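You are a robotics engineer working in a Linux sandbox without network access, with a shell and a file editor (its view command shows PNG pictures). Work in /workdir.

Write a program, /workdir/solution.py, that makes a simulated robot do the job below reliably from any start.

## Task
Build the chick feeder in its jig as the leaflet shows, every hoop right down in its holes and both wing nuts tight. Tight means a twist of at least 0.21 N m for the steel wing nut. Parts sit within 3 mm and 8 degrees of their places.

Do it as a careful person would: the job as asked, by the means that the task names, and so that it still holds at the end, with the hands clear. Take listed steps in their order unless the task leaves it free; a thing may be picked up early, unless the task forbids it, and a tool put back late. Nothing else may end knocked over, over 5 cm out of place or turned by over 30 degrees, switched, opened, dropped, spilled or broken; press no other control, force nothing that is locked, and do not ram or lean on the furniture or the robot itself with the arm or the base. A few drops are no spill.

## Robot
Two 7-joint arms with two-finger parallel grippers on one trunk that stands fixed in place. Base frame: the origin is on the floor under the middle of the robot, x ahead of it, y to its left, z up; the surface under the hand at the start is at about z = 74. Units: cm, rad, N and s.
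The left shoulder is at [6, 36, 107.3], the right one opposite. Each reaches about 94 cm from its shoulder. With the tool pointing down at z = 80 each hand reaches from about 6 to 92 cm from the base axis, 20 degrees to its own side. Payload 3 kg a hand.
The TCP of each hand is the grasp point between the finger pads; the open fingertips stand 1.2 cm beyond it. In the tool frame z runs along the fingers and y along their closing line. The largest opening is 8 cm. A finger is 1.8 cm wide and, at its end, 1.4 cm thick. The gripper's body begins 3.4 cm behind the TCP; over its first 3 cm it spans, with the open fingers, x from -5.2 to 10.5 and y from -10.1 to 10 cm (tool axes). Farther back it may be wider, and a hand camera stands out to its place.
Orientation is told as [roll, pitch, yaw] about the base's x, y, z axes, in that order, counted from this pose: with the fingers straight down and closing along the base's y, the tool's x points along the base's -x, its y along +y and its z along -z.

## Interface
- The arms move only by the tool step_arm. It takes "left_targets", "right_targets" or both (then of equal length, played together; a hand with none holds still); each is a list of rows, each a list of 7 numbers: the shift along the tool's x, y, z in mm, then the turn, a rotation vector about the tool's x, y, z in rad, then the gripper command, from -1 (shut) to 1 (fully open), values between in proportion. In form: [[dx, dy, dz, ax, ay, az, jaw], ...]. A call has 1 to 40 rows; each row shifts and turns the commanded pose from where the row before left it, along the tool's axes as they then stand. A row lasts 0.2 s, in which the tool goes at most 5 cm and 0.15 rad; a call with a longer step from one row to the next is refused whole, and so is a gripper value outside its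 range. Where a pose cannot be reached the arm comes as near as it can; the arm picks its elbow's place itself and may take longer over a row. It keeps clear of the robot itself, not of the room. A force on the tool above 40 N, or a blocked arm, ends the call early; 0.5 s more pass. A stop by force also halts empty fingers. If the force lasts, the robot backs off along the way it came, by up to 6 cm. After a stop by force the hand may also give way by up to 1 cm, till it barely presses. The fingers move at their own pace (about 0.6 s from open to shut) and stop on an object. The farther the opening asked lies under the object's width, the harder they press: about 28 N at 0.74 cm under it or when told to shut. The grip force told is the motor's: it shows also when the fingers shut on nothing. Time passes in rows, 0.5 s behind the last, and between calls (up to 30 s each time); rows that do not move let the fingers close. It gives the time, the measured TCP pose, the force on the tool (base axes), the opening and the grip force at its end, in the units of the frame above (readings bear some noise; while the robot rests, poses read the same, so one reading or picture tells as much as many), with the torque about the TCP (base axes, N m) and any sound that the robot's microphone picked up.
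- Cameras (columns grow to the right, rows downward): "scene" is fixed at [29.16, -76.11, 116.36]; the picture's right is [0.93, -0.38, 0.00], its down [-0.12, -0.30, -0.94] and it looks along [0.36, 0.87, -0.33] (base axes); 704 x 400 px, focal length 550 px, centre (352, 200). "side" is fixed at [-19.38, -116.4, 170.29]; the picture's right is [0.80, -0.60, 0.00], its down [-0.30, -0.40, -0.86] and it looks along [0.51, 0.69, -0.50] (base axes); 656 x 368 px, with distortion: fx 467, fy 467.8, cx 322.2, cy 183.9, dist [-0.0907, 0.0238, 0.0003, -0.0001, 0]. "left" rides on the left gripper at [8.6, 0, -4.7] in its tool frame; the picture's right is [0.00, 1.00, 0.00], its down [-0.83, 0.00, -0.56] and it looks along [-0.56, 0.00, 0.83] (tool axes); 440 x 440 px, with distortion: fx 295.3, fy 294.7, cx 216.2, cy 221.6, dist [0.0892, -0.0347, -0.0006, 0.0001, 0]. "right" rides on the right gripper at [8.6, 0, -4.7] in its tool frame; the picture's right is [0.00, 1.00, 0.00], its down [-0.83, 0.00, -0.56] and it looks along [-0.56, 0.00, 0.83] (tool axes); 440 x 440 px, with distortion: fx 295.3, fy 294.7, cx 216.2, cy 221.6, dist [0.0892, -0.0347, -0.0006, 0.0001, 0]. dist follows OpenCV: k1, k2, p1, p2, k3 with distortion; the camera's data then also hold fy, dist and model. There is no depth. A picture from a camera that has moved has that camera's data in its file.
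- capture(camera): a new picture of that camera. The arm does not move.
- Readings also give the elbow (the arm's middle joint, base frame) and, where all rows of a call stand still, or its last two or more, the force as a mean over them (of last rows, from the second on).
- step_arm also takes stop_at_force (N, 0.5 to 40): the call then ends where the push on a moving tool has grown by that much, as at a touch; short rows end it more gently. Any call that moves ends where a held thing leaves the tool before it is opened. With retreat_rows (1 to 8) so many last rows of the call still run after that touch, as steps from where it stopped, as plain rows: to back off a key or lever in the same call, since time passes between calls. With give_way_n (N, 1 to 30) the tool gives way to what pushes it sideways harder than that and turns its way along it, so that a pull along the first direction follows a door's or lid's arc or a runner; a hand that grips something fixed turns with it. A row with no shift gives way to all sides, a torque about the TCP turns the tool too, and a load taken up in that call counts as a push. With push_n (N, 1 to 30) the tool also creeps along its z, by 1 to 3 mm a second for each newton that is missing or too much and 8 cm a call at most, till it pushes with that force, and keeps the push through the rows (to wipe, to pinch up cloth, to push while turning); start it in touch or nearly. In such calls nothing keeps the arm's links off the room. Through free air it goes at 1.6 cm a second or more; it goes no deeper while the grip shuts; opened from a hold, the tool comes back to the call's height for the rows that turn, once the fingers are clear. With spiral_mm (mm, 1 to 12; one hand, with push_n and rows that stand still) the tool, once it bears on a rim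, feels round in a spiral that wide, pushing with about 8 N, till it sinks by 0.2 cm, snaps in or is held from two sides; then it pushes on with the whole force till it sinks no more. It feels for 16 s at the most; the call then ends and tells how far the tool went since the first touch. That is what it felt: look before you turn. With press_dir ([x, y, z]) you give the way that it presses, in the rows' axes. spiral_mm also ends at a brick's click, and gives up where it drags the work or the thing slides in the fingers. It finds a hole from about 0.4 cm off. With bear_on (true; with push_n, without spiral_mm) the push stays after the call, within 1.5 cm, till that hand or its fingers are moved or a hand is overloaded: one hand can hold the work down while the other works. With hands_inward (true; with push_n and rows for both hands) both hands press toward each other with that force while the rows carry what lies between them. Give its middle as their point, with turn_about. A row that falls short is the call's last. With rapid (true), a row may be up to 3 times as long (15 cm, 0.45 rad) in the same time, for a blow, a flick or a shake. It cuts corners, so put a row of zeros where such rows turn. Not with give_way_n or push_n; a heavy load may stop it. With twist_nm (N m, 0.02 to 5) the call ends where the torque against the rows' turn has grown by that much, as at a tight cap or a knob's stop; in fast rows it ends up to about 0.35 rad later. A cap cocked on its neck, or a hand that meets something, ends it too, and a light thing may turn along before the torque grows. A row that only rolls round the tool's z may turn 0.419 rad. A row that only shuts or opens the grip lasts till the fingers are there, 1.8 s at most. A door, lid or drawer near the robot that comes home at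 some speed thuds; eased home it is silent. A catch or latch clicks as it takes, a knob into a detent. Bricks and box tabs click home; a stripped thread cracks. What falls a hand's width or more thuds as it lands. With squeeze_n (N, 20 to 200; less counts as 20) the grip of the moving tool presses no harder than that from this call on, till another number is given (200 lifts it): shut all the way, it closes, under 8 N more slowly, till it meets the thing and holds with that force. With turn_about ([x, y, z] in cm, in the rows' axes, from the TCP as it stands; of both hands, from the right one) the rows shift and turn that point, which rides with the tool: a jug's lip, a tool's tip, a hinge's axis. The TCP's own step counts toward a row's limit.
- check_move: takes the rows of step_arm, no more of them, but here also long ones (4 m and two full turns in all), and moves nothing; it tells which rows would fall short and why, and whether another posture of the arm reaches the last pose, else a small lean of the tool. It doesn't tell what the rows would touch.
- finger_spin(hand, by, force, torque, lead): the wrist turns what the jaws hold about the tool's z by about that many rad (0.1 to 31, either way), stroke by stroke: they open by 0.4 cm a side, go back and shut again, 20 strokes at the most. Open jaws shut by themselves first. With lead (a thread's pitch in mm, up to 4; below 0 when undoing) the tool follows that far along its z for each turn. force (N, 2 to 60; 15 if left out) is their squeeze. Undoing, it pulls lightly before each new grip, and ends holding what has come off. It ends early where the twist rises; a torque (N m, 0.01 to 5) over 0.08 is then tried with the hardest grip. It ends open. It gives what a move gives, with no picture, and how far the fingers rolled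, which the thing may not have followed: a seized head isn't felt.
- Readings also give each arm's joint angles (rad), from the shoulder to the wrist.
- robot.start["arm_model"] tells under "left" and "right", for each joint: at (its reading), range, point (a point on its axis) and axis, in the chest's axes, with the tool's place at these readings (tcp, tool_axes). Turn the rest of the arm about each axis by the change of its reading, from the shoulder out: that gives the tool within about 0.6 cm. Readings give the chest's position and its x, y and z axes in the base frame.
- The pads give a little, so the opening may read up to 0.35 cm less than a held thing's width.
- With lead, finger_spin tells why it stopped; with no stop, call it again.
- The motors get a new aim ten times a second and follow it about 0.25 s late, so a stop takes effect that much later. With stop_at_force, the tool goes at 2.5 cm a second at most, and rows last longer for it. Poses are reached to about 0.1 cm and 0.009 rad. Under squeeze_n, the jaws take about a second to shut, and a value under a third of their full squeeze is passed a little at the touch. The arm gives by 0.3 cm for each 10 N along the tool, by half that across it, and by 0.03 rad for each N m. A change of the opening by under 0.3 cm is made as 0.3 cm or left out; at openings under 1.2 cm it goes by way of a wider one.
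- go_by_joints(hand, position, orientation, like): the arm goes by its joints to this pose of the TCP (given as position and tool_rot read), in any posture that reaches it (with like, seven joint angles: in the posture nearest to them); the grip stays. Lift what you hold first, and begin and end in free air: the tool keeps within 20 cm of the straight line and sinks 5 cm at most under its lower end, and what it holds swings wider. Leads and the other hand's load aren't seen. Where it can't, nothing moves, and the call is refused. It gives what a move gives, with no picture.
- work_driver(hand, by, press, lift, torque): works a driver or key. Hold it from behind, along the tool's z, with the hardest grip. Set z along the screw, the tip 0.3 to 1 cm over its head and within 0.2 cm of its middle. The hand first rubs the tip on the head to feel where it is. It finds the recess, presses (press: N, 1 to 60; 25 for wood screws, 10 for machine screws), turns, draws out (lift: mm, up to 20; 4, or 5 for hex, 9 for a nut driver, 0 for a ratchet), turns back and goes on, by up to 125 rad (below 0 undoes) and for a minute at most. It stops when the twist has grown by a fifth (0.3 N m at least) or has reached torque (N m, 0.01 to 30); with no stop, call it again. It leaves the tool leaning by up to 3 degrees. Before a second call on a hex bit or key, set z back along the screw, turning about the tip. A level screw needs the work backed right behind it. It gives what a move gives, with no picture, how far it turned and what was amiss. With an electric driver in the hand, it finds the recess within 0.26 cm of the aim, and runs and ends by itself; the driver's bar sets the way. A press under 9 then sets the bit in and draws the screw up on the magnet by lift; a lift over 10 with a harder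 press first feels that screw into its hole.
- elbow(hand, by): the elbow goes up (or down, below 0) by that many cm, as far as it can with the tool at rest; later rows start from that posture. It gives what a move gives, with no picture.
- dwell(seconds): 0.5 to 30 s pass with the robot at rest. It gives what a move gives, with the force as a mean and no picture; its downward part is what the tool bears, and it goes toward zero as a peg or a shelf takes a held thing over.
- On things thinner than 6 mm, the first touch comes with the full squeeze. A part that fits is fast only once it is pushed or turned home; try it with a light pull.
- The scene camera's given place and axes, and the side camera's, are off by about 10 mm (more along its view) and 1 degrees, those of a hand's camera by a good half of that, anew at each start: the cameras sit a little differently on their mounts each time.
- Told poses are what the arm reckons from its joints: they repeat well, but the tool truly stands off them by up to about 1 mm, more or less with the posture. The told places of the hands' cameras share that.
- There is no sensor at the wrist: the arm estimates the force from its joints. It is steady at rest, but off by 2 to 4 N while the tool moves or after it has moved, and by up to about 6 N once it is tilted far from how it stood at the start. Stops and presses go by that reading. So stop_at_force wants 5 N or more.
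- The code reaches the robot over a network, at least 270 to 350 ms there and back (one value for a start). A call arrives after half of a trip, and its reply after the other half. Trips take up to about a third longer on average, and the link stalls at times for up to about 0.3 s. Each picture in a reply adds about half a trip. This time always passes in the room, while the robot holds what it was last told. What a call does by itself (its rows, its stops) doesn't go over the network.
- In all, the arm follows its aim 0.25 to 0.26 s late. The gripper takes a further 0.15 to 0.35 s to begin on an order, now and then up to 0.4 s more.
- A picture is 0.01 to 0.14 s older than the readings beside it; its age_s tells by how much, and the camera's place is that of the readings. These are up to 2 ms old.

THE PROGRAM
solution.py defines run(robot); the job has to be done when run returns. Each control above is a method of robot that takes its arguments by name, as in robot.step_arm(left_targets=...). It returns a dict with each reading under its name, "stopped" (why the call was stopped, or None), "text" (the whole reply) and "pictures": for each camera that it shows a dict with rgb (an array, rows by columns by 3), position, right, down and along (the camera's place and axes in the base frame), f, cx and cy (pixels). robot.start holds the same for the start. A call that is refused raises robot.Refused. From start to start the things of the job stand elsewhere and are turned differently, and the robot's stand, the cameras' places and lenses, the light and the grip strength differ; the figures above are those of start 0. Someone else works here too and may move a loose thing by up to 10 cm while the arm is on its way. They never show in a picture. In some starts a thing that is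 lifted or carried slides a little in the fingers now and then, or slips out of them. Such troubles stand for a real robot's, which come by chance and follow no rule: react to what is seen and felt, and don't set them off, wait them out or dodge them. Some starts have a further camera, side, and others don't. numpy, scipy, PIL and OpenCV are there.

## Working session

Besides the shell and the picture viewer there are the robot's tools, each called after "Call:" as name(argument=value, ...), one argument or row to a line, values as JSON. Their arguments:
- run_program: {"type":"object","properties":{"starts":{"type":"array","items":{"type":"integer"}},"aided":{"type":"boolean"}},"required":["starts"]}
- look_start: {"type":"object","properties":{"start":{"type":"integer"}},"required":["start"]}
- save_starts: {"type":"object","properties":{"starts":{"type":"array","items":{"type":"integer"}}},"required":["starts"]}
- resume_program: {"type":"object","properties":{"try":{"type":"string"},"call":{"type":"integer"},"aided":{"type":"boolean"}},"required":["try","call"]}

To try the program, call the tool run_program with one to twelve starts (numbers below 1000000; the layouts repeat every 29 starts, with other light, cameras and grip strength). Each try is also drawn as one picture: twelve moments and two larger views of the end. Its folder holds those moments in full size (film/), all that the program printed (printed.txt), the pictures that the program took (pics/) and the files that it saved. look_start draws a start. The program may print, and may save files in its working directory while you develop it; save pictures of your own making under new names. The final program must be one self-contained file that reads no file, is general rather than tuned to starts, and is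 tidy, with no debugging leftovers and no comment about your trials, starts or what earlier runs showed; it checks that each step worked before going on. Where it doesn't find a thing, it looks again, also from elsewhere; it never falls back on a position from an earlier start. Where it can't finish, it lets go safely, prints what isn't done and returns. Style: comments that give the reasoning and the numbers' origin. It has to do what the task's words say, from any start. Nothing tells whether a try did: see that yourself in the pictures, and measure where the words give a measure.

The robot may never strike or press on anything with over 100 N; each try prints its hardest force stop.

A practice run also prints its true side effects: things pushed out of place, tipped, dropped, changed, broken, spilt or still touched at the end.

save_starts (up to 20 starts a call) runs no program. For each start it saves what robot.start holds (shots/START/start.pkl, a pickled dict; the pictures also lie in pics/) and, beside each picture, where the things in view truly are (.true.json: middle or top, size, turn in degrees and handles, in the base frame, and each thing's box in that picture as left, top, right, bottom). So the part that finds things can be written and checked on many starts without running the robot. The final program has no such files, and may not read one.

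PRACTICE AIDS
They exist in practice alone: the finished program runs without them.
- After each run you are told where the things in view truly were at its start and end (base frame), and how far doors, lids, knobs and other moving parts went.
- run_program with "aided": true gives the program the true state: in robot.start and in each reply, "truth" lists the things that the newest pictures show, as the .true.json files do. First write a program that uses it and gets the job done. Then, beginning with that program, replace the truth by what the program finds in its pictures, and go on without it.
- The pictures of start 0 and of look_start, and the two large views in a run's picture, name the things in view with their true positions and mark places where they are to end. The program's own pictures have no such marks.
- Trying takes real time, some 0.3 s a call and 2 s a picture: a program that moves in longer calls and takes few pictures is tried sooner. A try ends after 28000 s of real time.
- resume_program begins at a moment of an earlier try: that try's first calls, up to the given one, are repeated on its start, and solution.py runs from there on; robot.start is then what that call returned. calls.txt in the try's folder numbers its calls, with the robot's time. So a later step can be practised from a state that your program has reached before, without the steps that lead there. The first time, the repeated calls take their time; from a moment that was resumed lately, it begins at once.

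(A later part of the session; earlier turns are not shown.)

```bash
cd /workdir && cat src/50_bench.py; cat dev/t31.py dev/t32.py; ls runs | tail -30
```

```text
# ------------------------------------------- the bench, and moving about over it

class Thing:
    def __init__(self, name, part, pose):
        self.name, self.part, self.pose = name, part, pose
        self.holder = None               # the rack or block that it stands in
        self.seat = None                 # its pose on the trough, once it is built in

    @property
    def middle(self):
        return self.pose(self.part.centre)

    @property
    def top(self):
        return self.pose(self.part.cloud)[:, 2].max()


class Bench:
    """What stands where, and the two hands that work among it."""

    def __init__(self, robot):
        self.robot = robot
        self.left, self.right = self.hands = Hand(robot, "left"), Hand(robot, "right")
        self.things, self.height = [], BENCH

    def add(self, name, part, pose):
        self.things.append(Thing(name, part, pose))
        return self.things[-1]

    def other(self, hand):
        return self.left if hand is self.right else self.right

    def standing(self, without=()):
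        return [t for t in self.things if t.pose is not None and t not in without
                and all(t is not hand.held for hand in self.hands)]

    def cloud(self, without=()):
        return np.vstack([np.zeros((0, 3))] + [t.pose(t.part.cloud) for t in self.standing(without)])

    def blockers(self, without=()):
        """Boxes that hide what lies behind them."""
        return [box for t in self.standing(without) for box in t.part.solids(t.pose)]

    def room(self, hand, poses, opening, cloud, load=None):
        """The least room, beyond what it needs, around a hand and its load (part, hold) at some poses."""
        low, high, needed = hand_boxes(opening)
        corners, tall, least = box_corners(low, high), cloud[cloud[:, 2] > self.height + 5], 3.0
        for pose in poses:
            points = pose.inv()(cloud)
            near = (np.abs(points - [2, 0, -13]) < [14, 14, 18]).all(1)
            # The fingers work close to things on purpose, so a millimetre counts for more there;
            # and the bench's height is known so well that it only has to be cleared.
            least = min(least, ((box_gaps(points[near], low, high) - needed) * np.where(needed < 0.2, 4, 1)).min(),
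                        1 + (pose(corners)[..., 2].min(1) - self.height - needed).min() * 8, hand.forearm_room(pose, tall))
            if load:
                part, hold = load
                bounds = part.cloud.min(0)[None], part.cloud.max(0)[None]
                # A load may slide down by 2 cm in the jaws, so it wants three times the room.
                least = min(least, (box_gaps((pose @ hold).inv()(cloud), *bounds)[0] - 0.3) / 3,
                            (pose @ hold)(part.cloud)[:, 2].min() - self.height - 0.3)
        return least

    def travel(self, hand, goal, polite=True, within=0.0):
        """Takes a hand to a goal, or within some cm.

        If the arm gets stuck, it backs out, rises, sends the other one off, takes its usual posture and tries again.
        """
        if polite:
            self.make_way(hand, goal)
            if hand.twisted and not hand.held:
                self.park(hand)
        for again in (False, True):
            if again:
                hand.move(Pose(at_height(hand.aim.p, max(hand.aim.p[2], self.height + 28)), hand.aim.R))
                if polite and not self.other(hand).held:
                    self.park(self.other(hand))
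                hand.untwist()
            path = self.route(hand, goal)
            stopped = hand.follow(path)
            if not stopped or norm(hand.pose.p - goal.p) < within:
                return
            note(f"STUCK {hand.side} {stopped[:30]} at {hand.pose.p} for {goal.p} {hand.joints} {hand.reply['text'][-300:]}")
            hand.retrace(path)
        raise Trouble(f"the {hand.side} arm is stuck: {stopped}")

    def can_travel(self, hand, goal):
        self.make_way(hand, goal)
        try:
            return hand.can_follow(self.route(hand, goal))
        except Trouble:
            return False

    def route(self, hand, goal):
        """Poses on a free way to a goal: up, across and down, no higher than it has to."""
        cloud, load = self.cloud(), hand.held and (hand.held.part, hand.hold)
        opening = max(hand.jaw, hand.opening)
        # Where the ends themselves are cramped, the way up and down need not be roomier than they are.
        wanted = min(1.0, self.room(hand, [hand.aim, goal], opening, cloud, load) - 0.05)
        best = (-np.inf, None)
        for back, rise in itertools.product((0, 6, 14), (0, 3, 7, 12, 18)):
            level = max(hand.aim.p[2], goal.p[2]) + rise
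            ends = [Pose(at_height(end.p, level) - back * X * (end.p[0] > 62), end.R) for end in (hand.aim, goal)]
            if back == rise == 0 and self.room(hand, hand.swing(goal), opening, cloud, load) > 2:
                ends = [hand.aim, goal]
            legs = hand.line(ends[0]), hand.swing(ends[1], ends[0]), hand.line(goal, start=ends[1])
            path = sum(legs, [])
            halves = [hand.line(b, 2.0, a) for a, b in zip([hand.aim] + path, path)]
            merit = min(self.room(hand, sum(halves, []), opening, cloud, load) - wanted, 0,
                        min(map(hand.slack, path)) - min(1.0, hand.slack(goal), hand.slack(hand.aim)) + 0.3)
            if norm(ends[1].p - ends[0].p) > 8:      # a long way across is taken fast, and less exactly
                merit -= 0.1 * want(self.room(hand, legs[1], opening, cloud, load), 1)
            if merit > best[0]:
                best = (merit, legs)
            if merit >= 0:
                break
        if best[0] < -0.5 - max(wanted, 0):
            raise Trouble(f"there is no free way for the {hand.side} hand")
        # The arm lags a quarter of a second: a row's rest at each corner keeps it from cutting across.
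        path, start = [], hand.aim
        for leg in best[1]:
            if norm(leg[-1].p - start.p) + angle_between(leg[-1].R, start.R) > 1e-3:
                path += path[-1:] + leg
            start = leg[-1]
        return path or [goal]

    def parking(self, hand):
        return Pose([*PARKING * [1, hand.sign], self.height + 30], down())

    def park(self, hand):
        if norm(hand.aim.p - self.parking(hand).p) > 1:
            self.travel(hand, self.parking(hand), polite=False)
        hand.untwist()

    def make_way(self, hand, goal):
        """Sends the other hand off if it is near this one's way."""
        other = self.other(hand)
        way = np.linspace(hand.aim.p, goal.p, 12)
        beyond = (way[:, 1].max() - other.aim.p[1]) if hand is self.right else (other.aim.p[1] - way[:, 1].min())
        if not other.held and (beyond > -8 or norm((way - other.aim.p)[:, :2]).min() < 24):
            self.park(other)

import pickle,glob,numpy as np,sys,importlib,time
np.set_printoptions(suppress=True,precision=2,linewidth=200)
def load(name):
    m=importlib.import_module(name); m.note=lambda t:None; return m
def bench_of(m,S):
    B=m.Bench.__new__(m.Bench); B.things=[]; B.height=S['height']; B.hands=[]
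    pq=lambda P: None if P is None else m.Pose(*P)
    for n,p,P,_,seat,_t in S['things']: t=B.add(n,getattr(m,p),pq(P)); t.seat=pq(seat)
    for t,row in zip(B.things,S['things']): t.holder=None if row[3] is None else B.things[row[3]]
    B.trough=next(t for t in B.things if t.name=='trough'); return B
def view_of(m,e):
    at=e['at'] or (e['p'],e['R'],e['open']); lo,hi,_=m.hand_boxes(at[2])
    return m.View(e['pic'],e['mount'],e['open'],e['hues'],[(m.Pose(at[0],at[1]),a,b) for a,b in zip(lo,hi)])
if __name__=='__main__':
    m=load(sys.argv[1]); out={0:[],0.8:[],-0.8:[]}; t0=time.time()
    for d in sorted(glob.glob('../runs/041_*')[:6]+glob.glob('../runs/050_start21[13]')+glob.glob('../runs/041_start165')):
        M=pickle.load(open(d+'/marks.pkl','rb')); L=pickle.load(open(d+'/log.pkl','rb'))
        for S in M[2:]:
            if S['label']!='step': continue
            es=[e for e in L if e['t']>S['t']][:2]
            if len(es)<2 or any(e['tag']!='take' for e in es) or abs(es[1]['open']-1.4)>0.25: continue
            B=bench_of(m,S); hoops=[t for t in B.things if t.name=='hoop' and t.holder]
            if not hoops: continue
            t=max(hoops,key=lambda t:t.pose.p[1]); tr=[x for x in es[1]['truth'] if 'hoop' in x['name'] and m.norm(x['centre'][:2]-t.pose.p[:2])<1.6]
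            if not tr: continue
            V=[view_of(m,e) for e in es]; P=t.pose
            true=m.Pose(P.p+P.R[:,0]*((tr[0]['centre']-P.p)@P.R[:,0]),P.R)
            for k in out:
                t.pose=true@m.Pose(k*m.X) if k else P
                r=m.refit(B,t,V); out[k].append(np.nan if r is None else (r.p-true.p)@P.R[:,0])
    for k,v in out.items(): v=np.array(v); print(sys.argv[1],k,len(v),'nan',np.isnan(v).sum(),'rms %.2f'%np.sqrt(np.nanmean(v**2)),np.sort(np.abs(v[~np.isnan(v)]))[-8:],int(time.time()-t0))
import pickle,glob,numpy as np,sys,time,types
from t31 import load,bench_of
m=load('sol'); from sol import *
class FR:
    start=pickle.load(open('../shots/0/start.pkl','rb'))
def full(S):
    B=bench_of(m,S); B.robot=FR; B.left,B.right=B.hands=Hand(FR,'left'),Hand(FR,'right')
    for h,d in zip(B.hands,S['hands']): h.trough=Pose(*d['trough'])
    return B
def cases():
    for s in (215,218,219):
        M=pickle.load(open(f'../runs/052_start{s}/marks.pkl','rb')); seen=[]
        for S in M[1:]:
            B=full(S)
            for t in B.things:
                if t.name=='bracket' and t.pose and t.seat is None and t.pose.R[2,2]<0.9 and S['label']=='step' and all(norm(t.middle-p)>1 for p in seen):
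                    seen.append(t.middle); yield s,B,t
if __name__=='__main__':
  for s,B,t in cases():
    print(s,t.middle,t.pose.R[2],t.pose.R[:,2],[(u.name,np.round(u.pose.p[:2])) for u in B.things if u.name in('trough','rack','leaflet')])
    cloud=B.cloud()
    for hd in FALLEN['bracket'][0]:
        for h in B.hands:
            r=[]
            for c,hold in hd.grips:
                tool=t.pose@hold.inv()
                if tool.R[2,2]>-0.42 or abs(tool.R[2,1])>0.72: continue
                r.append((min(h.slack(tool),h.slack(tool.shifted(7*Z))),B.room(h,[tool.shifted(k*way_out(tool)) for k in (0,2,5)],hd.opening,cloud),B.room(h,[tool],hd.opening,t.pose(t.part.cloud))))
            r=np.array(r).reshape(-1,3); ok=r[:,0]>0.7
            print('  ',hd.opening,h.side,len(r),'reach',ok.sum(),'best room',np.sort(r[ok,1])[-3:],'self',np.sort(r[ok,2])[-2:])
044_start199
044_start200
044_start201
044_start202
044_start203
044_start204
044_start205
044_start206
045_start191
046_start191
047_start191
048_start191
049_start191
050_start207
050_start208
050_start209
050_start210
050_start211
050_start212
050_start213
050_start214
051_start213
052_start215
052_start216
052_start217
052_start218
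052_start219
052_start220
052_start221
052_start222
```

```bash
cd /workdir && cat src/35_parts.py; grep -n "def box_gaps" -A14 src/*.py; grep -n "def hidden" -A22 src/*.py; for s in 215 218 219; do grep -n "fallen\|seek\|MISHAP" runs/052_start$s/notes.txt | tail -14; done
```

```text
# ----------------------------------------------------------------- the parts

def box_corners(low, high):
    pick = np.array(list(itertools.product((False, True), repeat=3)))
    return np.where(pick, high[:, None], low[:, None])


class Part:
    """A shape: its outline for the cameras, and boxes (low, high) and their surface points for planning."""

    def __init__(self, outline, boxes, opaque=True):
        self.outline, self.opaque = outline, opaque
        self.boxes = np.array(boxes, float)
        clouds = []
        for low, high in self.boxes:
            axes = [np.linspace(a, b, int(np.ceil((b - a) / 0.7)) + 1) for a, b in zip(low, high)]
            grid = np.stack(np.meshgrid(*axes), -1).reshape(-1, 3)
            clouds.append(grid[((grid == low) | (grid == high)).any(1)])
        self.cloud = np.vstack(clouds)
        self.centre = self.cloud.mean(0)

    def solids(self, pose):
        return [(pose, low, high) for low, high in self.boxes] if self.opaque else []


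def solid(*boxes):
    return Part(Outline(*(cuboid(low, high) for low, high in boxes)), boxes)


def ring(centre, radius, faces, pieces=12):
    corners = [centre + radius * heading(360 * i / pieces) for i in range(pieces + 1)]
    return Outline(*(edge(a, b, faces((a + b) / 2 - centre)) for a, b in zip(corners, corners[1:])))


# Partition: origin in the middle of its top edge, x along that edge.
PARTITION_HEIGHT = 4.8
PARTITION = solid(([-2.7, -0.08, -PARTITION_HEIGHT], [2.7, 0.08, 0]))
# Its block: origin on the bench, x across the two slots.
BLOCK = solid(([-4, -3.5, 0], [4, 3.5, 2]))
BLOCK_PLACES = [flat([x, 0, 5.6], 90) for x in (-2, 2)]

# Hoop: origin on the wire's axis in the middle of its flat top, x toward a leg.
HOOP_LEG, HOOP_DROP = 3.45, 5.6
HOOP_BENDS = [[-HOOP_LEG, 0, -HOOP_DROP], [-HOOP_LEG, 0, -1.98], [-1.33, 0, 0],
              [1.33, 0, 0], [HOOP_LEG, 0, -1.98], [HOOP_LEG, 0, -HOOP_DROP]]
HOOP_WIRE = Outline(*(edge(a, b, radius=0.15) for a, b in zip(HOOP_BENDS, HOOP_BENDS[1:])))
HOOP_TIPS = Outline(*(edge([3.59 * k, -0.06, -HOOP_DROP], [3.59 * k, 0.06, -HOOP_DROP], (k * X, k * X), spacing=0.02)
                      for k in (-1, 1)))
HOOP = Part(Outline(HOOP_WIRE, HOOP_TIPS), [(p - 0.13, p + 0.13) for p in HOOP_WIRE.points[::3]], opaque=False)
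# Their rack: origin on the bench, x along the row.
RACK = solid(([-13, -4.75, 0], [13, 4.75, 1.8]))
RACK_PLACES = [flat([(i - 3.5) * 3.2, 0, 6.2], 90) for i in range(8)]

# Bracket: origin under its hole, x away from the upright.
UPRIGHT, SLOT_BOTTOM, BRACKET_HEIGHT = -4.17, 10.9, 12.4
FORK = [[2, 0.2], [2, 11], [1.15, BRACKET_HEIGHT], [0.5, BRACKET_HEIGHT], [0.28, 11.9], [0.28, SLOT_BOTTOM]]
BRACKET = Part(Outline(prism([[UPRIGHT - 0.1, k * y, z] for k in (1, -1) for y, z in FORK[::k]], 0.2 * X, ribs=False),
                       cuboid([UPRIGHT - 0.1, -2, 0], [1.83, 2, 0.2]), ring(0.2 * Z, 0.35, lambda out: (Z, Z))),
               [([UPRIGHT - 0.1, -2, 0], [1.83, 2, 0.2]), ([UPRIGHT - 0.1, -2, 0], [UPRIGHT + 0.1, 2, SLOT_BOTTOM]),
                ([UPRIGHT - 0.1, -1.5, SLOT_BOTTOM], [UPRIGHT + 0.1, -0.4, BRACKET_HEIGHT]),
                ([UPRIGHT - 0.1, 0.4, SLOT_BOTTOM], [UPRIGHT + 0.1, 1.5, BRACKET_HEIGHT])])

# Bar: origin in its middle, x along it.
BAR_HALF, PIN_RADIUS = 0.85, 0.2
BAR = Part(Outline(cuboid([-12.06, -0.84, -0.84], [12.06, 0.84, 0.84], 0.3),
                   *(edge([12.1 * k, 0, 0], [13.3 * k, 0, 0], radius=PIN_RADIUS) for k in (-1, 1))),
           [([-12, -BAR_HALF, -BAR_HALF], [12, BAR_HALF, BAR_HALF]), ([-13.4, -0.1, -0.1], [13.4, 0.1, 0.1])])

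# Wing nut: origin in the middle of its base, x along the wings.
NUT_RADIUS, NUT_BODY, NUT_HEIGHT, WING_REACH, WING_LEVEL = 0.7, 0.97, 2.0, 1.54, 1.3
WING = np.array([[0.68, 0, 0.33], [1.2, 0, 0.55], [WING_REACH, 0, WING_LEVEL], [1.47, 0, 1.8], [1.3, 0, 1.98],
                 [0.84, 0, 1.92], [0.55, 0, NUT_BODY]])
WINGS = [prism(WING * [k, 1, 1] - 0.13 * Y, 0.26 * Y, 0.15, ribs=False) for k in (-1, 1)]
NUT_RIMS = Outline(ring(0 * Z, NUT_RADIUS, lambda out: (out, -Z), 20), ring(NUT_BODY * Z, NUT_RADIUS, lambda out: (out, Z), 20))
NUT = Part(Outline(*(wing.where(np.abs(wing.points[:, 0]) + wing.points[:, 2].clip(NUT_BODY) > NUT_RADIUS + NUT_BODY)
                     for wing in WINGS),
                   NUT_RIMS, ring(0 * Z, 0.31, lambda out: (-Z, -Z)), ring(NUT_BODY * Z, 0.31, lambda out: (Z, Z)),
                   edge(0.05 * Z, 0.9 * Z, radius=NUT_RADIUS, spacing=0.12)),
           [([-0.62, -0.3, 0], [0.62, 0.3, NUT_BODY]), ([-0.3, -0.62, 0], [0.3, 0.62, NUT_BODY]),
            ([0.8, -0.13, 0.65], [1.4, 0.13, 1.9]), ([-1.4, -0.13, 0.65], [-0.8, 0.13, 1.9])])
NUT_PIECES = [NUT_RIMS.points] + [wing.points for wing in WINGS]
NUT_SPOT = solid(([-1.7, -1.7, 0], [1.7, 1.7, NUT_HEIGHT]))   # a nut that has not been seen closely yet

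# Leaflet: an A3 sheet that leans back; origin in the middle of its lower edge, x along it, z up the sheet.
LEAFLET_LEAN = 27.0
LEAFLET = Part(Outline(edge([-21, 0, 0], [21, 0, 0], spacing=0.6),
                       *(edge([x, 0, 0], [x, 0, 20], spacing=0.6) for x in (-21, 21))),
               [([-21, 0, 0], [21, 0.2, 29.7])])

# Trough in its jig: origin in the middle at the rim's height, x along it to the robot's left.
RIM = 5.35                               # above the bench
FLOOR, END_PLATE, STUD_TOP = -3.68, -3.85, -2.15
GUIDE, STUD = 5.6, 16.55
HOLE_PITCH, HOLE_SPAN, HOLE_DIAMETER = 2.8, 6.9, 0.45
HOLES = np.array([[(i - 3.5) * HOLE_PITCH, side * HOLE_SPAN / 2, 0] for i in range(8) for side in (-1, 1)])
TROUGH_HALF = Outline(edge([-11.8, 4.137, 0], [11.8, 4.137, 0], (Z, Y), spacing=0.5),
                      edge([-11.8, 2.785, 0], [11.8, 2.785, 0], (Z, -Y), spacing=0.5),
                      edge([12.01, -2.5, 0], [12.01, 2.5, 0], (Z, -X)), edge([12.18, -3.9, 0], [12.18, 3.9, 0], (Z, X)),
                      edge([12.18, -4, END_PLATE], [12.18, 4, END_PLATE], (X, X), spacing=0.15),
                      *(edge([12.18, 4.137 * k, -3.6], [12.18, 4.137 * k, -0.2], (X, k * Y)) for k in (-1, 1)),
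                      edge([18.98, -4.7, END_PLATE], [18.98, 4.7, END_PLATE], (Z, Z)),
                      *(edge([13, y, END_PLATE], [18.7, y, END_PLATE], (Z, Z)) for y in (-4.99, 4.99)),
                      edge([STUD, 0, -3.5], [STUD, 0, -2.3], radius=0.3, spacing=0.05),
                      *(ring(hole, 0.24, lambda out: (Z, Z), 8) for hole in HOLES[::2]))
TROUGH_BOXES = [([-12.1, 2.85, FLOOR], [12.1, 4.1, 0]), ([12.04, -4.1, FLOOR], [12.17, 4.1, 0]),
                ([-20.6, 5.1, -RIM], [20.6, 6.6, -3.15]), ([19.1, -6.6, -RIM], [20.6, 6.6, -3.15]),
                ([0, -6.6, -RIM], [20.6, 6.6, -4.0])]
TROUGH = Part(Outline(TROUGH_HALF, TROUGH_HALF.placed(flat([0, 0, 0], 180))),
              TROUGH_BOXES + [([-x1, -y1, z0], [-x0, -y0, z1]) for (x0, y0, z0), (x1, y1, z1) in TROUGH_BOXES])
FEEDER = solid(([-12.6, -3.6, 0], [12.6, 3.6, 4.6]), ([-12.6, -2, 0], [12.6, 2, 8.6]))   # all that will stand on it

PARTS = {"partition": PARTITION, "block": BLOCK, "hoop": HOOP, "rack": RACK, "bracket": BRACKET,
         "nut": NUT_SPOT, "bar": BAR, "leaflet": LEAFLET}
STOCK = {"block": ("partition", BLOCK_PLACES), "rack": ("hoop", RACK_PLACES)}


def leaning(hoop, degrees):
    """A hoop's pose with the same tips, leaning by some angle."""
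    return Pose(hoop(-HOOP_DROP * Z), turn(Z, hoop.yaw) @ turn(X, degrees)) @ Pose(HOOP_DROP * Z)


def hand_boxes(opening):
    """The hand in its tool frame: boxes, and the room that each should keep around it."""
    half = opening / 2
    boxes = [([-0.9, half, -0.6], [0.9, half + 1.4, FINGERTIP], 0.12),
             ([-1.1, half + 0.4, -1.3], [1.1, half + 1.85, -0.6], 0.15),
             ([-1.1, half + 0.6, -3.4], [1.1, half + 2.5, -1.3], 0.15)]
    boxes += [([x0, -y1, z0], [x1, -y0, z1], room) for (x0, y0, z0), (x1, y1, z1), room in boxes]
    boxes += [([-2.2, -10.2, -6], [2.2, 10.2, -3.4], 0.5), ([-3.0, -10.2, -11], [3.0, 10.2, -6], 0.5),   # body
              ([-5.2, -2.2, -8.7], [-2.8, 2.2, -4.4], 0.4),                                              # box on its back
              ([8.2, -1.5, -7], [10.3, 1.5, -3.7], 0.4), ([2, -1.5, -10], [11.3, 1.5, -5.2], 0.4),       # camera, stalk
              ([-4.5, -8, -17], [8, 8, -11], 0.6), ([-8, -8, -28], [8, 8, -17], 1.0)]                    # wrist
    return [np.array(column, float) for column in zip(*boxes)]


HAND_CLOUD = solid(*zip(*hand_boxes(4.0)[:2])).cloud[::5]


def box_gaps(points, low, high):
    """For each box, its distance from the nearest of some points; negative if one is inside."""
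    if not len(points):
        return np.full(len(low), np.inf)
    out = np.maximum(low[:, None] - points, points - high[:, None])
    return (norm(np.maximum(out, 0)) + np.minimum(out.max(2), 0)).min(1)

src/35_parts.py:140:def box_gaps(points, low, high):
src/35_parts.py-141-    """For each box, its distance from the nearest of some points; negative if one is inside."""
src/35_parts.py-142-    if not len(points):
src/35_parts.py-143-        return np.full(len(low), np.inf)
src/35_parts.py-144-    out = np.maximum(low[:, None] - points, points - high[:, None])
src/35_parts.py-145-    return (norm(np.maximum(out, 0)) + np.minimum(out.max(2), 0)).min(1)
src/35_parts.py-146-
src/25_edges.py:49:def hidden(points, eye, boxes):
src/25_edges.py-50-    """True for points that lie behind one of some boxes (pose, low corner, high corner)."""
src/25_edges.py-51-    covered = np.zeros(len(points), bool)
src/25_edges.py-52-    for pose, low, high in boxes:
src/25_edges.py-53-        start, end = pose.inv()(eye), pose.inv()(points)
src/25_edges.py-54-        way = np.where(np.abs(end - start) < 1e-9, 1e-9, end - start)
src/25_edges.py-55-        t0, t1 = (np.add(low, 0.02) - start) / way, (np.subtract(high, 0.02) - start) / way
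src/25_edges.py-56-        enter, leave = np.minimum(t0, t1).max(1), np.maximum(t0, t1).min(1)
src/25_edges.py-57-        covered |= (enter < leave) & (enter < 1 - 0.05 / norm(way)) & (enter > 0)
src/25_edges.py-58-    return covered
src/25_edges.py-59-
src/25_edges.py-60-
src/25_edges.py-61-def edge_profiles(view, outline, reach, boxes=(), anywhere=False):
src/25_edges.py-62-    """Edge strength across a placed outline's visible points, in half pixels up to a reach.
src/25_edges.py-63-
src/25_edges.py-64-    Returns the points' indices, their pixels, the normals there, the offsets and the strengths.
src/25_edges.py-65-    """
src/25_edges.py-66-    points, along, to_eye = outline.points, outline.rows[:, 3:6], view.cam.p - outline.points
src/25_edges.py-67-    facing = np.maximum((outline.rows[:, 6:9] * to_eye).sum(1), (outline.rows[:, 9:12] * to_eye).sum(1))
src/25_edges.py-68-    pixels = view.project(points)
src/25_edges.py-69-    tangent = view.project(points + 0.02 * along) - pixels
src/25_edges.py-70-    scale = view.K[0, 0] / np.maximum(-to_eye @ view.cam.R[:, 2], 1)
src/25_edges.py-71-    # An edge that runs toward the camera is only a spot in the picture.
209: 883 #163 seek [(0.46, 87, 18, 76), (0.46, 87, 18, 76), (0.45, 87, 18, 76), (0.44, 88, 17, 76)]
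210: 899 #167 seek [(0.53, 28, 5, 93), (0.51, 28, 6, 93), (0.51, 28, 6, 93), (0.5, 28, 4, 93)]
211: 928 #170 seek [(0.46, 22, 4, 85), (0.45, 22, 4, 86), (0.45, 22, 4, 86), (0.45, 22, 3, 86)]
212: 950 #173 seek [(0.49, 24, 11, 73), (0.49, 24, 11, 74), (0.49, 24, 11, 75), (0.46, 24, 11, 74)]
213: 972 #177 seek [(0.3, 57, 24, 78), (0.3, 55, 25, 77), (0.29, 56, 24, 77), (0.29, 56, 24, 77)]
214: 993 #180 seek [(0.31, 54, 25, 80), (0.31, 54, 24, 81), (0.31, 54, 24, 83), (0.31, 54, 24, 82)]
215:1013 #184 seek [(0.59, 56, -7, 78), (0.59, 56, -7, 78), (0.58, 56, -7, 78), (0.54, 56, -7, 79)]
216:1034 #186 seek [(0.49, 51, -33, 89), (0.49, 50, -33, 89), (0.49, 50, -33, 89), (0.49, 50, -33, 89)]
217:1059 #189 seek [(0.66, 56, -14, 77), (0.65, 56, -14, 77), (0.65, 56, -14, 77), (0.64, 56, -10, 77)]
218:1059 #189 fallen bracket 0.66 (array([ 56.2, -13.7,  76.7]), array([ 0.31, -0.95,  0.07])) []
219:1059 #189 FAILED no hand can get at the fallen bracket
255:    raise Trouble(f"no hand can get at the fallen {thing.name}")
256:<run_path>.Trouble: no hand can get at the fallen bracket
258:1059 #189 P no hand can get at the fallen bracket.  Not done: bracket 1, bracket 2, left wing nut, right wing nut, spinner bar
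200: 873 #157 seek [(0.37, 49, 24, 77), (0.36, 49, 24, 77), (0.36, 50, 24, 77), (0.36, 50, 24, 77)]
201: 897 #160 seek [(0.43, 40, 29, 89), (0.4, 40, 29, 88), (0.4, 40, 29, 88), (0.39, 50, 18, 79)]
202: 920 #163 seek [(0.38, 36, 28, 76), (0.38, 36, 27, 76), (0.38, 36, 29, 76), (0.38, 36, 28, 77)]
203: 942 #167 seek [(0.49, 52, 52, 72), (0.48, 51, 51, 73), (0.47, 52, 50, 72), (0.45, 52, 51, 72)]
204: 968 #170 seek [(0.47, 52, 50, 72), (0.43, 52, 50, 72), (0.43, 52, 51, 72), (0.43, 52, 51, 72)]
205: 987 #173 seek [(0.42, 53, 55, 76), (0.42, 52, 53, 76), (0.41, 53, 52, 76), (0.41, 53, 53, 76)]
206:1006 #177 seek [(0.65, 56, 1, 77), (0.64, 56, 1, 77), (0.64, 56, 1, 77), (0.62, 56, 1, 77)]
207:1028 #179 seek [(0.67, 56, 1, 77), (0.66, 57, 1, 77), (0.66, 57, 1, 77), (0.64, 56, 2, 77)]
208:1050 #182 seek [(0.7, 56, 4, 78), (0.66, 56, 3, 77), (0.66, 56, 4, 78), (0.65, 56, 3, 78)]
209:1050 #182 fallen bracket 0.70 (array([56.2,  4.4, 77.5]), array([0.42, 0.89, 0.16])) []
210:1050 #182 FAILED no hand can get at the fallen bracket
246:    raise Trouble(f"no hand can get at the fallen {thing.name}")
247:<run_path>.Trouble: no hand can get at the fallen bracket
249:1050 #182 P no hand can get at the fallen bracket.  Not done: bracket 1, bracket 2, left wing nut, right wing nut, spinner bar
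212: 982 #165 seek [(0.82, 40, 21, 76), (0.81, 40, 21, 76), (0.81, 40, 21, 76), (0.81, 40, 21, 76)]
213:1004 #168 seek [(0.82, 40, 21, 76), (0.81, 40, 21, 76), (0.81, 40, 21, 76), (0.8, 40, 21, 76)]
214:1004 #168 fallen bracket 0.82 (array([39.8, 20.9, 76. ]), array([-0.05, -1.  , -0.06])) [([41.8, 18.9, 76.0], -90.0, 90)]
220:1086 #175 seek [(0.79, 40, 21, 78), (0.79, 40, 21, 78), (0.79, 40, 21, 78), (0.79, 40, 21, 78)]
221:1109 #178 seek [(0.84, 40, 21, 78), (0.84, 40, 21, 78), (0.84, 40, 21, 78), (0.84, 40, 21, 78)]
222:1109 #178 fallen bracket 0.84 (array([39.9, 20.9, 78.4]), array([-0.,  0.,  1.])) [([41.4, 19.6, 80.2], -45.0, 0)]
230:1138 #181 MISHAP the bracket was let fall
231:1146 #185 seek [(0.58, 56, -10, 78), (0.58, 56, -10, 78), (0.58, 56, -10, 78), (0.58, 56, -10, 78)]
232:1174 #188 seek [(0.71, 56, -7, 77), (0.7, 56, -7, 76), (0.7, 56, -7, 76), (0.68, 56, -7, 77)]
233:1174 #188 fallen bracket 0.71 (array([55.9, -6.7, 76.7]), array([ 0.22, -0.97, -0.04])) []
234:1174 #188 FAILED no hand can get at the fallen bracket
270:    raise Trouble(f"no hand can get at the fallen {thing.name}")
271:<run_path>.Trouble: no hand can get at the fallen bracket
273:1174 #188 P no hand can get at the fallen bracket.  Not done: bracket 1, bracket 2, left wing nut, right wing nut, spinner bar
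```

```bash
cd /workdir && cat dev/harness.py | head -120; grep -n "def look_around" -A32 src/55_search.py; grep -n "def close_looks" -A32 src/55_search.py
```

```text
# ---- dev harness
import pickle, time
np.set_printoptions(suppress=True,precision=3,linewidth=200)
LOG=[]; TAG=['']
_look=Hand.look
def _logged(s,at=None):
    r=s.robot.capture(camera=s.side); pic=r['pictures'][s.side]
    import sys
    LOG.append(dict(tag=TAG[0] or sys._getframe(1).f_code.co_name,side=s.side,pic=pic,p=s.pose.p,R=s.pose.R,q=s.joints,open=s.opening,truth=r.get('truth'),mount=s.mount.copy(),hues=s.hues,aim=(s.aim.p,s.aim.R),hold=s.held and (s.held.name,s.hold.p,s.hold.R),t=s.reply['time_s'],trough=None if s.trough is None else (s.trough.p,s.trough.R)))
    s.truth=r.get('truth')
    LOG[-1]['at']=at and (at.pose.p,at.pose.R,at.opening)
    return View(pic,s.mount,s.opening,s.hues,(at or s).solids())
Hand.look=_logged
def show(s,tag=''):
    print(tag,s.side[0],'t%.0f'%s.reply['time_s'],s.pose.p,np.round(np.degrees(s.reply[s.side+'_tool_rot']),1),'F',s.force,'M',s.moment,'op',s.opening,(s.reply['stopped'] or '')[:90])
def dump(): pickle.dump(LOG,open('log.pkl','wb'))
job=run
def run(robot):
    try: main(robot)
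    finally: dump()

NOTES=[]; NOW=[0]; TRACE=[]
_read=Hand.read
def _rd(s,reply):
    _read(s,reply); NOW[0]=reply['time_s']
    import sys
    f=sys._getframe(2); who=[]
    while f and len(who)<4: who.append(f.f_code.co_name); f=f.f_back
    TRACE.append('%6.1f %s %s %s o%.2f F%s M%s %s'%(NOW[0],s.side[0],s.pose.p,np.round(np.degrees(reply[s.side+'_tool_rot']),1),s.opening,s.force,s.moment,'<'.join(who)))
    if reply.get('stopped'): note('STOP '+reply['stopped'][:110]+' %s F%s'%(s.pose.p,s.force))
Hand.read=_rd
def note(t): NOTES.append('%4.0f #%d %s'%(NOW[0],len(LOG)-1,t))
_dump=dump
def dump():
    _dump(); open('notes.txt','w').write('\n'.join(NOTES)+'\n'); open('trace.txt','w').write('\n'.join(TRACE)+'\n')

# ---- checkpoints for resume_program
MARKS=[]
def _pp(P): return None if P is None else (P.p.tolist(),P.R.tolist())
def _pq(P): return None if P is None else Pose(*P)
def _pname(part): return next(k for k,v in globals().items() if v is part)
def mark(B,label):
    T=B.things; ix=lambda t: None if t is None or t not in T else T.index(t)
    MARKS.append(dict(label=label,t=NOW[0],height=B.height,things=[(t.name,_pname(t.part),_pp(t.pose),ix(t.holder),_pp(t.seat),getattr(t,'tight',False)) for t in T],
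      hands=[dict(mount=h.mount.tolist(),trough=_pp(h.trough),hues=None if h.hues is None else [x.tolist() for x in h.hues],aim=_pp(h.aim),jaw=h.jaw,held=ix(h.held),hold=_pp(h.hold)) for h in B.hands]))
def restore(robot,S):
    B=Bench(robot); B.height=S['height']
    for n,p,P,_,seat,tight in S['things']: t=B.add(n,globals()[p],_pq(P)); t.seat=_pq(seat); t.tight=tight
    for t,row in zip(B.things,S['things']): t.holder=None if row[3] is None else B.things[row[3]]
    B.trough=next(t for t in B.things if t.name=='trough')
    for h,d in zip(B.hands,S['hands']):
        h.mount=np.array(d['mount']); h.trough=_pq(d['trough']); h.hues=[np.array(x) for x in d['hues']]; h.aim=_pq(d['aim']); h.jaw=d['jaw']
        h.held=None if d['held'] is None else B.things[d['held']]; h.hold=_pq(d['hold'])
    return B
_dump2=dump
def dump():
    _dump2(); pickle.dump(MARKS,open('marks.pkl','wb'))
def truths(h,name): return [t for t in (getattr(h,'truth',None) or []) if name in t['name']]
223:def look_around(bench, place, reach):
224-    """Four pictures of the bench near a place, and the area (xs, ys) within a reach of it."""
225-    area = [np.clip([middle - reach, middle + reach], *limits) for middle, limits in zip(place, ((26, 96), (-66, 60)))]
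226-    x, y = np.clip(place[:2], (40, -50), (76, 50))
227-    spots = (x, y - 8, 26), (x, y + 8, 26), (x + 3, y + 8, 4), (x + 3, y - 8, 4)
228-    return overview(bench, bench.left if y > 0 else bench.right, spots, 36), area
152:def close_looks(bench, hand, thing, target, count=2, nearest=15.0):
153-    """Pictures of a spot on a thing, from as near as there is room and from sides well apart."""
154-    cloud, blockers, options = bench.cloud(), bench.blockers([thing]), []
155-    for distance, yaw, pitch in itertools.product(nearest + np.array([0, 4, 8, 13]), range(-120, 121, 30), (-10, 5, 20, 35)):
156-        pose = viewpoint(target, distance, yaw, pitch)
157-        eye = pose(CAMERA_AT)
158-        if hand.slack(pose) > 1.5 and pose.p[2] > target[2] + 3:
159-            options.append((distance + abs(yaw) / 30 + abs(pitch - 5) / 10, pose, (eye - target) / distance))
160-    spot = target + [[0, 0, 0.5], [1.2, 0, 0], [-1.2, 0, 0], [0, 1.2, 0], [0, -1.2, 0]]
161-    spot = spot[[all(box_gaps(pose.inv()([point]), low[None], high[None])[0] > 0.4 for pose, low, high in blockers)
162-                 for point in spot]]
163-    views, taken = [], []
164-    for _, pose, way in sorted(options, key=lambda option: option[0]):
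165-        if (all(way @ other < np.cos(np.radians(32)) for other in taken) and not hidden(spot, pose(CAMERA_AT), blockers).any()
166-                and bench.room(hand, [pose], 8, cloud) > 0.8):
167-            hand.jaw = 8.0
168-            bench.travel(hand, pose)
169-            views.append(hand.look())
170-            taken.append(way)
171-            if len(views) == count:
172-                break
173-    return views or overview(bench, hand, [(*target[:2], 22)], 30)
174-
175-
176-def match_shape(views, pieces, material, rests, centre, reach, known, step=0.06):
177-    """Slides the silhouette of some convex pieces over close pictures, for each of some poses that they may rest in.
178-
179-    Returns (share, pose), the best first; the share of the silhouette that shows the material runs from -1 to 1.
180-    """
181-    middle = np.vstack(pieces).mean(0)
182-    size = 1.5 * norm(np.vstack(pieces) - middle).max()
183-    level = Pose(at_height(centre, np.mean([rest(middle)[2] for rest in rests])))
184-    grid, n = patch(level, reach + size, reach + size, step), int(size / step)
```

```bash
cd /workdir && for s in 215 218 219; do grep -n "MISHAP\|DROP\|drop" runs/052_start$s/notes.txt | tail -3; done; sed -n 196,209p runs/052_start215/notes.txt | cut -c1-200; sed -n 185,200p runs/052_start218/notes.txt | cut -c1-200; cat dev/e26.py; sed -n 205,223p src/55_search.py; grep -n "def support" -A14 src/25_edges.py
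```

```text
23: 185 #36 MISHAP the nut slipped out of the jaws
200: 747 #142 DROP bracket [13.9 -0.  12.6]
202: 747 #142 MISHAP the bracket was let fall
189: 716 #131 DROP bracket [13.8  0.3 12.8]
191: 716 #131 MISHAP the bracket was let fall
203: 858 #151 MISHAP the bracket was let fall
228:1138 #181 DROP bracket [-7.5  0.5 12.7]
230:1138 #181 MISHAP the bracket was let fall
 724 #139 plan bracket ('right', np.float64(2.3), array([ 47.8, -17.2,  74. ]))
 732 #141 refit bracket 0.95 298 moved [-0.1  -0.02 -0.06] 1.0
 740 #142 refit bracket 0.92 209 moved [ 0.01  0.03 -0.04] 0.2
 742 #142 grip 0.17
 747 #142 DROP bracket [13.9 -0.  12.6]
 747 #142 P the bracket was let fall: looking again
 747 #142 MISHAP the bracket was let fall
 763 #146 seek [(0.57, 55, -1, 80), (0.57, 56, -1, 79), (0.56, 55, 0, 80), (0.55, 62, 0, 77)]
 785 #149 seek [(0.59, 56, -2, 78), (0.58, 56, -2, 78), (0.57, 56, -3, 77), (0.57, 56, -2, 78)]
 802 #151 seek [(0.51, 61, -9, 84), (0.5, 62, -7, 86), (0.48, 62, -1, 77), (0.48, 56, 0, 78)]
 823 #154 seek [(0.38, 70, 0, 76), (0.36, 70, -1, 76), (0.36, 70, -1, 76), (0.36, 70, -1, 76)]
 846 #157 seek [(0.3, 53, 24, 79), (0.3, 53, 24, 79), (0.28, 53, 25, 79), (0.28, 53, 25, 79)]
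 866 #161 seek [(0.6, 71, 0, 74), (0.6, 71, -1, 74), (0.6, 71, -1, 74), (0.6, 71, -1, 74)]
 883 #163 seek [(0.46, 87, 18, 76), (0.46, 87, 18, 76), (0.45, 87, 18, 76), (0.44, 88, 17, 76)]
 688 #128 plan bracket ('right', np.float64(2.8), array([ 56.6, -30.1,  74.1]))
 701 #130 refit bracket 0.92 297 moved [-0.08  0.03  0.01] 0.5
 707 #131 refit bracket 0.94 260 moved [0.02 0.02 0.01] 0.4
 709 #131 grip 0.17
 716 #131 DROP bracket [13.8  0.3 12.8]
 716 #131 P the bracket was let fall: looking again
 716 #131 MISHAP the bracket was let fall
 733 #135 seek [(0.52, 55, 10, 80), (0.51, 55, 10, 80), (0.51, 55, 9, 80), (0.51, 55, 10, 80)]
 754 #138 seek [(0.68, 59, 9, 88), (0.68, 59, 9, 88), (0.67, 59, 9, 88), (0.67, 59, 9, 88)]
 777 #141 seek [(0.67, 52, 30, 75), (0.57, 52, 30, 76), (0.55, 52, 30, 76), (0.55, 52, 31, 76)]
 800 #144 seek [(0.58, 51, 30, 75), (0.52, 51, 31, 76), (0.47, 51, 30, 77), (0.46, 51, 30, 76)]
 821 #147 seek [(0.45, 49, 32, 83), (0.4, 50, 17, 79), (0.39, 50, 17, 79), (0.39, 50, 17, 78)]
 841 #151 seek [(0.64, 71, 31, 74), (0.63, 71, 31, 73), (0.63, 71, 31, 74), (0.62, 71, 31, 74)]
 858 #152 seek [(0.66, 90, 25, 77), (0.65, 90, 25, 77), (0.65, 89, 25, 78), (0.65, 89, 25, 78)]
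 861 #153 seek [(0.22, 71, 30, 74), (0.21, 71, 31, 74), (0.21, 71, 31, 74), (0.2, 70, 30, 73)]
 873 #157 seek [(0.37, 49, 24, 77), (0.36, 49, 24, 77), (0.36, 50, 24, 77), (0.36, 50, 24, 77)]
# the real job with drops thrown in; a failed step is skipped
import sys
PLAN={('bracket','insert'):3}
RNG=[None]; DEPTH=[0]; BB=[None]; OUT=[]
_travel=Bench.travel
def dev_travel(B,h,goal,polite=True,within=0.0):
    t=h.held; who=sys._getframe(1).f_code.co_name
    if t is None or PLAN.get((t.name,who),0)<1 or sys._getframe(2+(who=='set_down')).f_code.co_name not in('stand_up','build_in','screw_on'): return _travel(B,h,goal,polite,within)
    PLAN[t.name,who]-=1; rng=RNG[0]=RNG[0] or np.random.default_rng(int(abs(B.left.mount[0]*1e7)))
    if who=='set_down':
        goal=Pose(B.trough.pose([h.sign*rng.uniform(0,19),rng.uniform(-3,3),rng.uniform(4,9)]),h.aim.R)
        if h.slack(goal)<1: goal=Pose(goal.p,down())
    elif PLAN[t.name,who]==0: goal=Pose(B.trough.pose([np.sign(B.trough.pose.inv()(goal.p)[0])*rng.uniform(2,16),rng.uniform(-4,4),rng.uniform(14,17)]),goal.R)
    if h.slack(goal)<1: goal=Pose(goal.p,down())
    B.make_way(h,goal); path=B.route(h,goal); path+=path[-1:]*4
    k=len(path)-3-int(rng.integers(0,4)) if PLAN[t.name,who]==0 else int(rng.integers(len(path)//4,len(path)-3))
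    if k>36: h.follow(path[:k-10]); path=path[k-10:]; k=10
    rows=h.rows(path[:k+4],h.aim)
    for r in rows[k:]: r[6]=(h.opening+1.0)/4-1
    h.read(h.robot.step_arm(**{h.side+'_targets':rows})); h.aim=h.pose; h.jaw=h.opening; h.held=None; t.pose=h.pose@h.hold
    note('DROP %s %s'%(t.name,np.round(B.trough.pose.inv()(t.middle),1))); OUT.append(t.name[:3])
    raise Mishap(t,'was let fall')
Bench.travel=dev_travel
_persist=persist
def dev_persist(B,step):
    BB[0]=B; DEPTH[0]+=1
    try: return _persist(B,step)
    except Trouble as e:
        note('FAILED %s'%e); OUT.append('FAILED(%s @%d)'%(e,NOW[0]))
        for h in B.hands:
            if h.held: put_aside(B,h)
        raise
    finally: DEPTH[0]-=1
_find_again=find_again
def dev_find_again(B,t):
    if NOW[0]>2600: raise Trouble('too long')
    mark(B,'mishap:%d'%(B.things.index(t) if t in B.things else -1)); return _find_again(B,t)
def enough(*a): raise RuntimeError('enough')
def main(robot):
    global persist,find_again,print,screw_on
    screw_on=enough
    persist=dev_persist; find_again=dev_find_again; p=print; print=lambda *a:note('P '+' '.join(map(str,a)))
    try: job(robot)
    finally: p(' '.join(OUT))
    for distance, spots in ((38, ((48, 8, 22), (48, 33, 22), (74, 30, 26), (74, 6, 28), (76, 4, 4))),
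                            (30, ((42, 2, 22), (42, 24, 22), (50, 46, 22), (66, 46, 22), (62, 26, 34),
                                  (80, 36, 22), (80, 18, 22), (78, 2, 26)))):
        for hand in bench.hands:
            views += overview(bench, hand, [(x, y * hand.sign, pitch) for x, y, pitch in spots], distance)
        yield views


def survey(bench, missing):
    """Looks over the whole bench for things of some kinds.  Returns those that it does not find."""
    for views in surveys(bench):
        # Large things first: what they hide is then left out of the search for the small ones.
        missing = [kind for kind in missing if not identify(bench, views, kind)]
        if not missing:
            break
    return missing


def look_around(bench, place, reach):
108:def support(views, outline, boxes=(), reach=1):
109-    """The share of a placed outline's visible points that lie within some pixels of an edge, and their number."""
110-    hits = np.concatenate([np.tanh(edge_profiles(view, outline, reach, boxes)[4].max(1) / (0.04 + 0.02 * reach))
111-                           for view in views])
112-    return (float(hits.mean()) if len(hits) else 0.0), len(hits)
113-
114-
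115-def fit_outline(views, outline, place, spread, reaches=(6, 4, 2, 2), boxes=lambda pose: ()):
116-    """Lays an outline on the pictures' edges.
117-
118-    place(v) is the pose for the free values v, which start at zero; spread tells how
119-    far each may well be off.  Returns the pose and the support that it finds.
120-    """
121-    v = np.zeros(len(spread))
122-    for reach in reaches:
```

```bash
cd /workdir && sed -n 1,151p src/55_search.py; ls runs/052_start215
```

```text
# ------------------------------------------------------ searching for things

CELL = 0.4                               # of the search grid
WORK_AREA = (30, 96), (-60, 52)          # what the arms reach of the bench


def sheet(half_x, half_y, z, step=1.0):
    return patch(Pose([0, 0, z]), half_x, half_y, step).reshape(-1, 3)


def fence(half_x, half_y, z, step=1.0):
    """Points along a rectangle's sides."""
    corners = np.array([[-1, -1, 1], [1, -1, 1], [1, 1, 1], [-1, 1, 1], [-1, -1, 1]]) * [half_x, half_y, z]
    return np.vstack([edge(a, b, spacing=step).points for a, b in zip(corners, corners[1:])])


def up_the_leaflet(xs, heights):
    return np.array([[x, z * np.tan(np.radians(LEAFLET_LEAN)), z] for x in xs for z in heights])


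# For each kind: its material, points that should show it, points that should not, and the yaws to try.
LOOKS = {
    "leaflet": ("paper", up_the_leaflet(np.linspace(-20.3, 20.3, 15), (0.8, 3)),
                np.vstack([up_the_leaflet(np.linspace(-20, 20, 15), [-0.8]),
                           up_the_leaflet((-22.5, -21.8, 21.8, 22.5), (0, 0.8, 3))]), np.arange(-130, -49, 2)),
    "rack": ("pine", sheet(12.6, 4.2, 1.8, 1.4), fence(13.8, 5.6, 1.8), np.arange(0, 180, 3)),
    "block": ("pine", sheet(3.3, 3.3, 2, 1.1), fence(4.9, 4.4, 2), np.arange(0, 180, 6)),
    "bar": ("red", sheet(11.6, 0.4, 1.2, 0.4)[::2], fence(13, 1.9, 1.2), np.arange(0, 180, 2)),
    "bracket": ("steel", np.vstack([sheet(2.4, 1.6, 0.2, 0.8) - 1.2 * X,
                                    [[UPRIGHT, y, z] for y in (-1.4, -0.5, 0.5, 1.4) for z in (2, 5, 8, 10.5)]]),
                np.vstack([[[2.5, y, 0.2] for y in np.linspace(-2, 2, 7)],
                           [[x, y, 0.2] for x in np.linspace(-2, 2, 6) for y in (-2.6, 2.6)],
                           [[UPRIGHT, y, z] for y in (-2.7, 2.7) for z in (5, 8, 10.5)]]), np.arange(0, 360, 6)),
    "nut": ("steel", sheet(0.8, 0.4, 1, 0.4), fence(2.2, 1.8, 1, 0.8), np.arange(0, 180, 30)),
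}


def covered(view, things, grow=3):
    """A mask of the pixels in which known things or the fingers show."""
    mask = np.zeros(view.bright.shape, np.uint8)
    for thing in things:
        solids = thing.part.boxes if thing.part.opaque else [(thing.part.cloud.min(0), thing.part.cloud.max(0))]
        for low, high in solids:
            points = thing.pose(np.vstack([cuboid(low, high, 1.5).points, box_corners(np.array([low]), np.array([high]))[0]]))
            seen = view.cam.inv()(points)
            points = points[np.abs(seen[:, :2]).max(1) < 1.3 * seen[:, 2]]   # as far out as the lens's model holds
            if len(points) > 2:
                cv2.fillConvexPoly(mask, cv2.convexHull(np.round(view.project(points)).astype(np.int32)), 1)
    mask = cv2.dilate(mask, np.ones((2 * grow + 1,) * 2))
    return (mask > 0) | ~view.shows(np.indices(mask.shape)[::-1].transpose(1, 2, 0), 1)


def candidates(views, kind, known, height, area=WORK_AREA, count=4):
    """The best few (score, flat pose) at which the pictures' colours look like a thing of some kind."""
    material, inside, outside, yaws = LOOKS[kind]
    rim = int(np.abs(np.vstack([inside, outside])[:, :2]).max() * 1.1 / CELL) + 4
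    xs, ys = (np.arange(low - rim * CELL, high + rim * CELL, CELL) for low, high in area)
    seen = [(~covered(view, known)).astype(np.float32) for view in views]
    images = [np.dstack([view.material(material) * clear, clear]) for view, clear in zip(views, seen)]
    maps = {}
    for z in set(np.r_[inside[:, 2], outside[:, 2]]):
        grid = np.stack(np.meshgrid(xs, ys, [height + z], indexing="ij"), -1)[:, :, 0]
        total = sum(view.sample(image, grid) for view, image in zip(views, images))
        # What no picture shows counts as rather not of that material.
        maps[z] = (total[..., 0] - 0.4 * np.maximum(1 - total[..., 1], 0)) / np.maximum(total[..., 1], 1)
    best = np.full((len(xs) - 2 * rim, len(ys) - 2 * rim), -np.inf, np.float32)
    best_yaw = np.zeros_like(best)
    for yaw in yaws:
        score = np.zeros_like(best)
        for points, weight in ((inside, 0.5 / len(inside)), (outside, -0.5 / len(outside))):
            cells = np.round(points @ turn(Z, yaw).T / CELL).astype(int) + rim
            for (i, j, _), z in zip(cells, points[:, 2]):
                score += weight * maps[z][i:i + len(best), j:j + best.shape[1]]
        best_yaw[score > best] = yaw
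        best = np.maximum(best, score)
    found = []
    for _ in range(count):
        i, j = np.unravel_index(best.argmax(), best.shape)
        found.append((float(best[i, j]), flat([xs[i + rim], ys[j + rim], height], best_yaw[i, j])))
        best[max(i - 5, 0):i + 6, max(j - 5, 0):j + 6] = -np.inf
    return found


def best_fit(views, outline, guesses, solids, blockers):
    """Of several rough poses (score, pose), the one that fits colours and edges best: (merit, pose)."""
    fits = []
    for score, guess in guesses:
        pose, share = fit_outline(views, outline, sliding(guess), np.array([0.5, 0.5, 4]), (7, 4, 2),
                                  lambda pose: solids(pose) + blockers)
        fits.append((min(score, 0.8) + share - 1 if score > 0.2 else -1, pose))
    return max(fits, key=lambda fit: fit[0])


def recognise(bench, views, kind, area=WORK_AREA):
    """The pose of the thing of some kind that shows best beside the known ones, or None."""
    guesses = candidates(views, kind, bench.standing(), bench.height, area, 8 if kind == "nut" else 3)
    if kind == "nut":
        # Too small for more than its place from afar.  Grey patches at the bench's far edge are out of reach anyway.
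        return next((pose for score, pose in guesses
                     if score > 0.35 and min(norm((pose.p - shoulder)[:2]) for shoulder in SHOULDER.values()) < 90), None)
    if kind == "leaflet":
        guesses = [(score, pose @ Pose([0, 0, 0], turn(X, -LEAFLET_LEAN))) for score, pose in guesses]
    elif kind == "bar":
        guesses = [(score, pose.shifted(BAR_HALF * Z)) for score, pose in guesses]
    elif kind == "block":                # nearly square, so its colours leave a quarter turn open
        guesses += [(score, pose.turned(Z, 90, pose.p)) for score, pose in guesses]
    elif kind == "bracket":              # its upright may mirror the wood, so the colours leave open at which end it is
        guesses += [(score, pose.turned(Z, 180, pose(-1.22 * X))) for score, pose in guesses]
    merit, pose = best_fit(views, PARTS[kind].outline, guesses, PARTS[kind].solids, bench.blockers())
    return pose if merit >= -0.1 else None


def identify(bench, views, kind, area=WORK_AREA):
    """Adds a thing of some kind to the bench, with all that stands in it.  False if the pictures show none."""
    pose = recognise(bench, views, kind, area)
    if pose:
        thing = bench.add(kind, PARTS[kind], pose)
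        if kind in STOCK:
            take_stock(bench, views, thing)
    return bool(pose)


def take_stock(bench, views, holder):
    """Adds the hoops that stand in a rack, or the partitions in a block."""
    kind, places = STOCK[holder.name]
    part = PARTS[kind]
    for place in places:
        blockers = bench.blockers()
        for lean in (0, 12, -12) if kind == "hoop" else [0]:
            pose, share = fit_outline(views, part.outline, sliding(leaning(holder.pose @ place, lean)), np.array([0.1, 0.1, 0.5]),
                                      (4, 2), lambda pose: part.solids(pose) + blockers)
            if share > (0.45 if kind == "hoop" and not lean else 0.62):   # the block's own edges lend an empty slot up to 0.55
                bench.add(kind, part, leaning(pose, 0)).holder = holder
                break


def overview(bench, hand, spots, distance=38):
    """Pictures of the bench around some spots (x, y, pitch), from high above all that stands on it."""
    views = []
    for x, y, pitch in spots:
        hand.jaw = 8.0
        bench.travel(hand, hand.within_reach(viewpoint(np.array([x, y, bench.height]), distance, 0, pitch)))
        views.append(hand.look())
    return views


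def nearest_hand(bench, place):
    return max(bench.hands, key=lambda hand: min(hand.slack(Pose(place + 8 * Z, down())), 8) - norm(hand.aim.p - place) / 8)


calls.txt
film
film.png
log.pkl
marks.pkl
notes.txt
pics
printed.txt
solution.py
trace.txt
```

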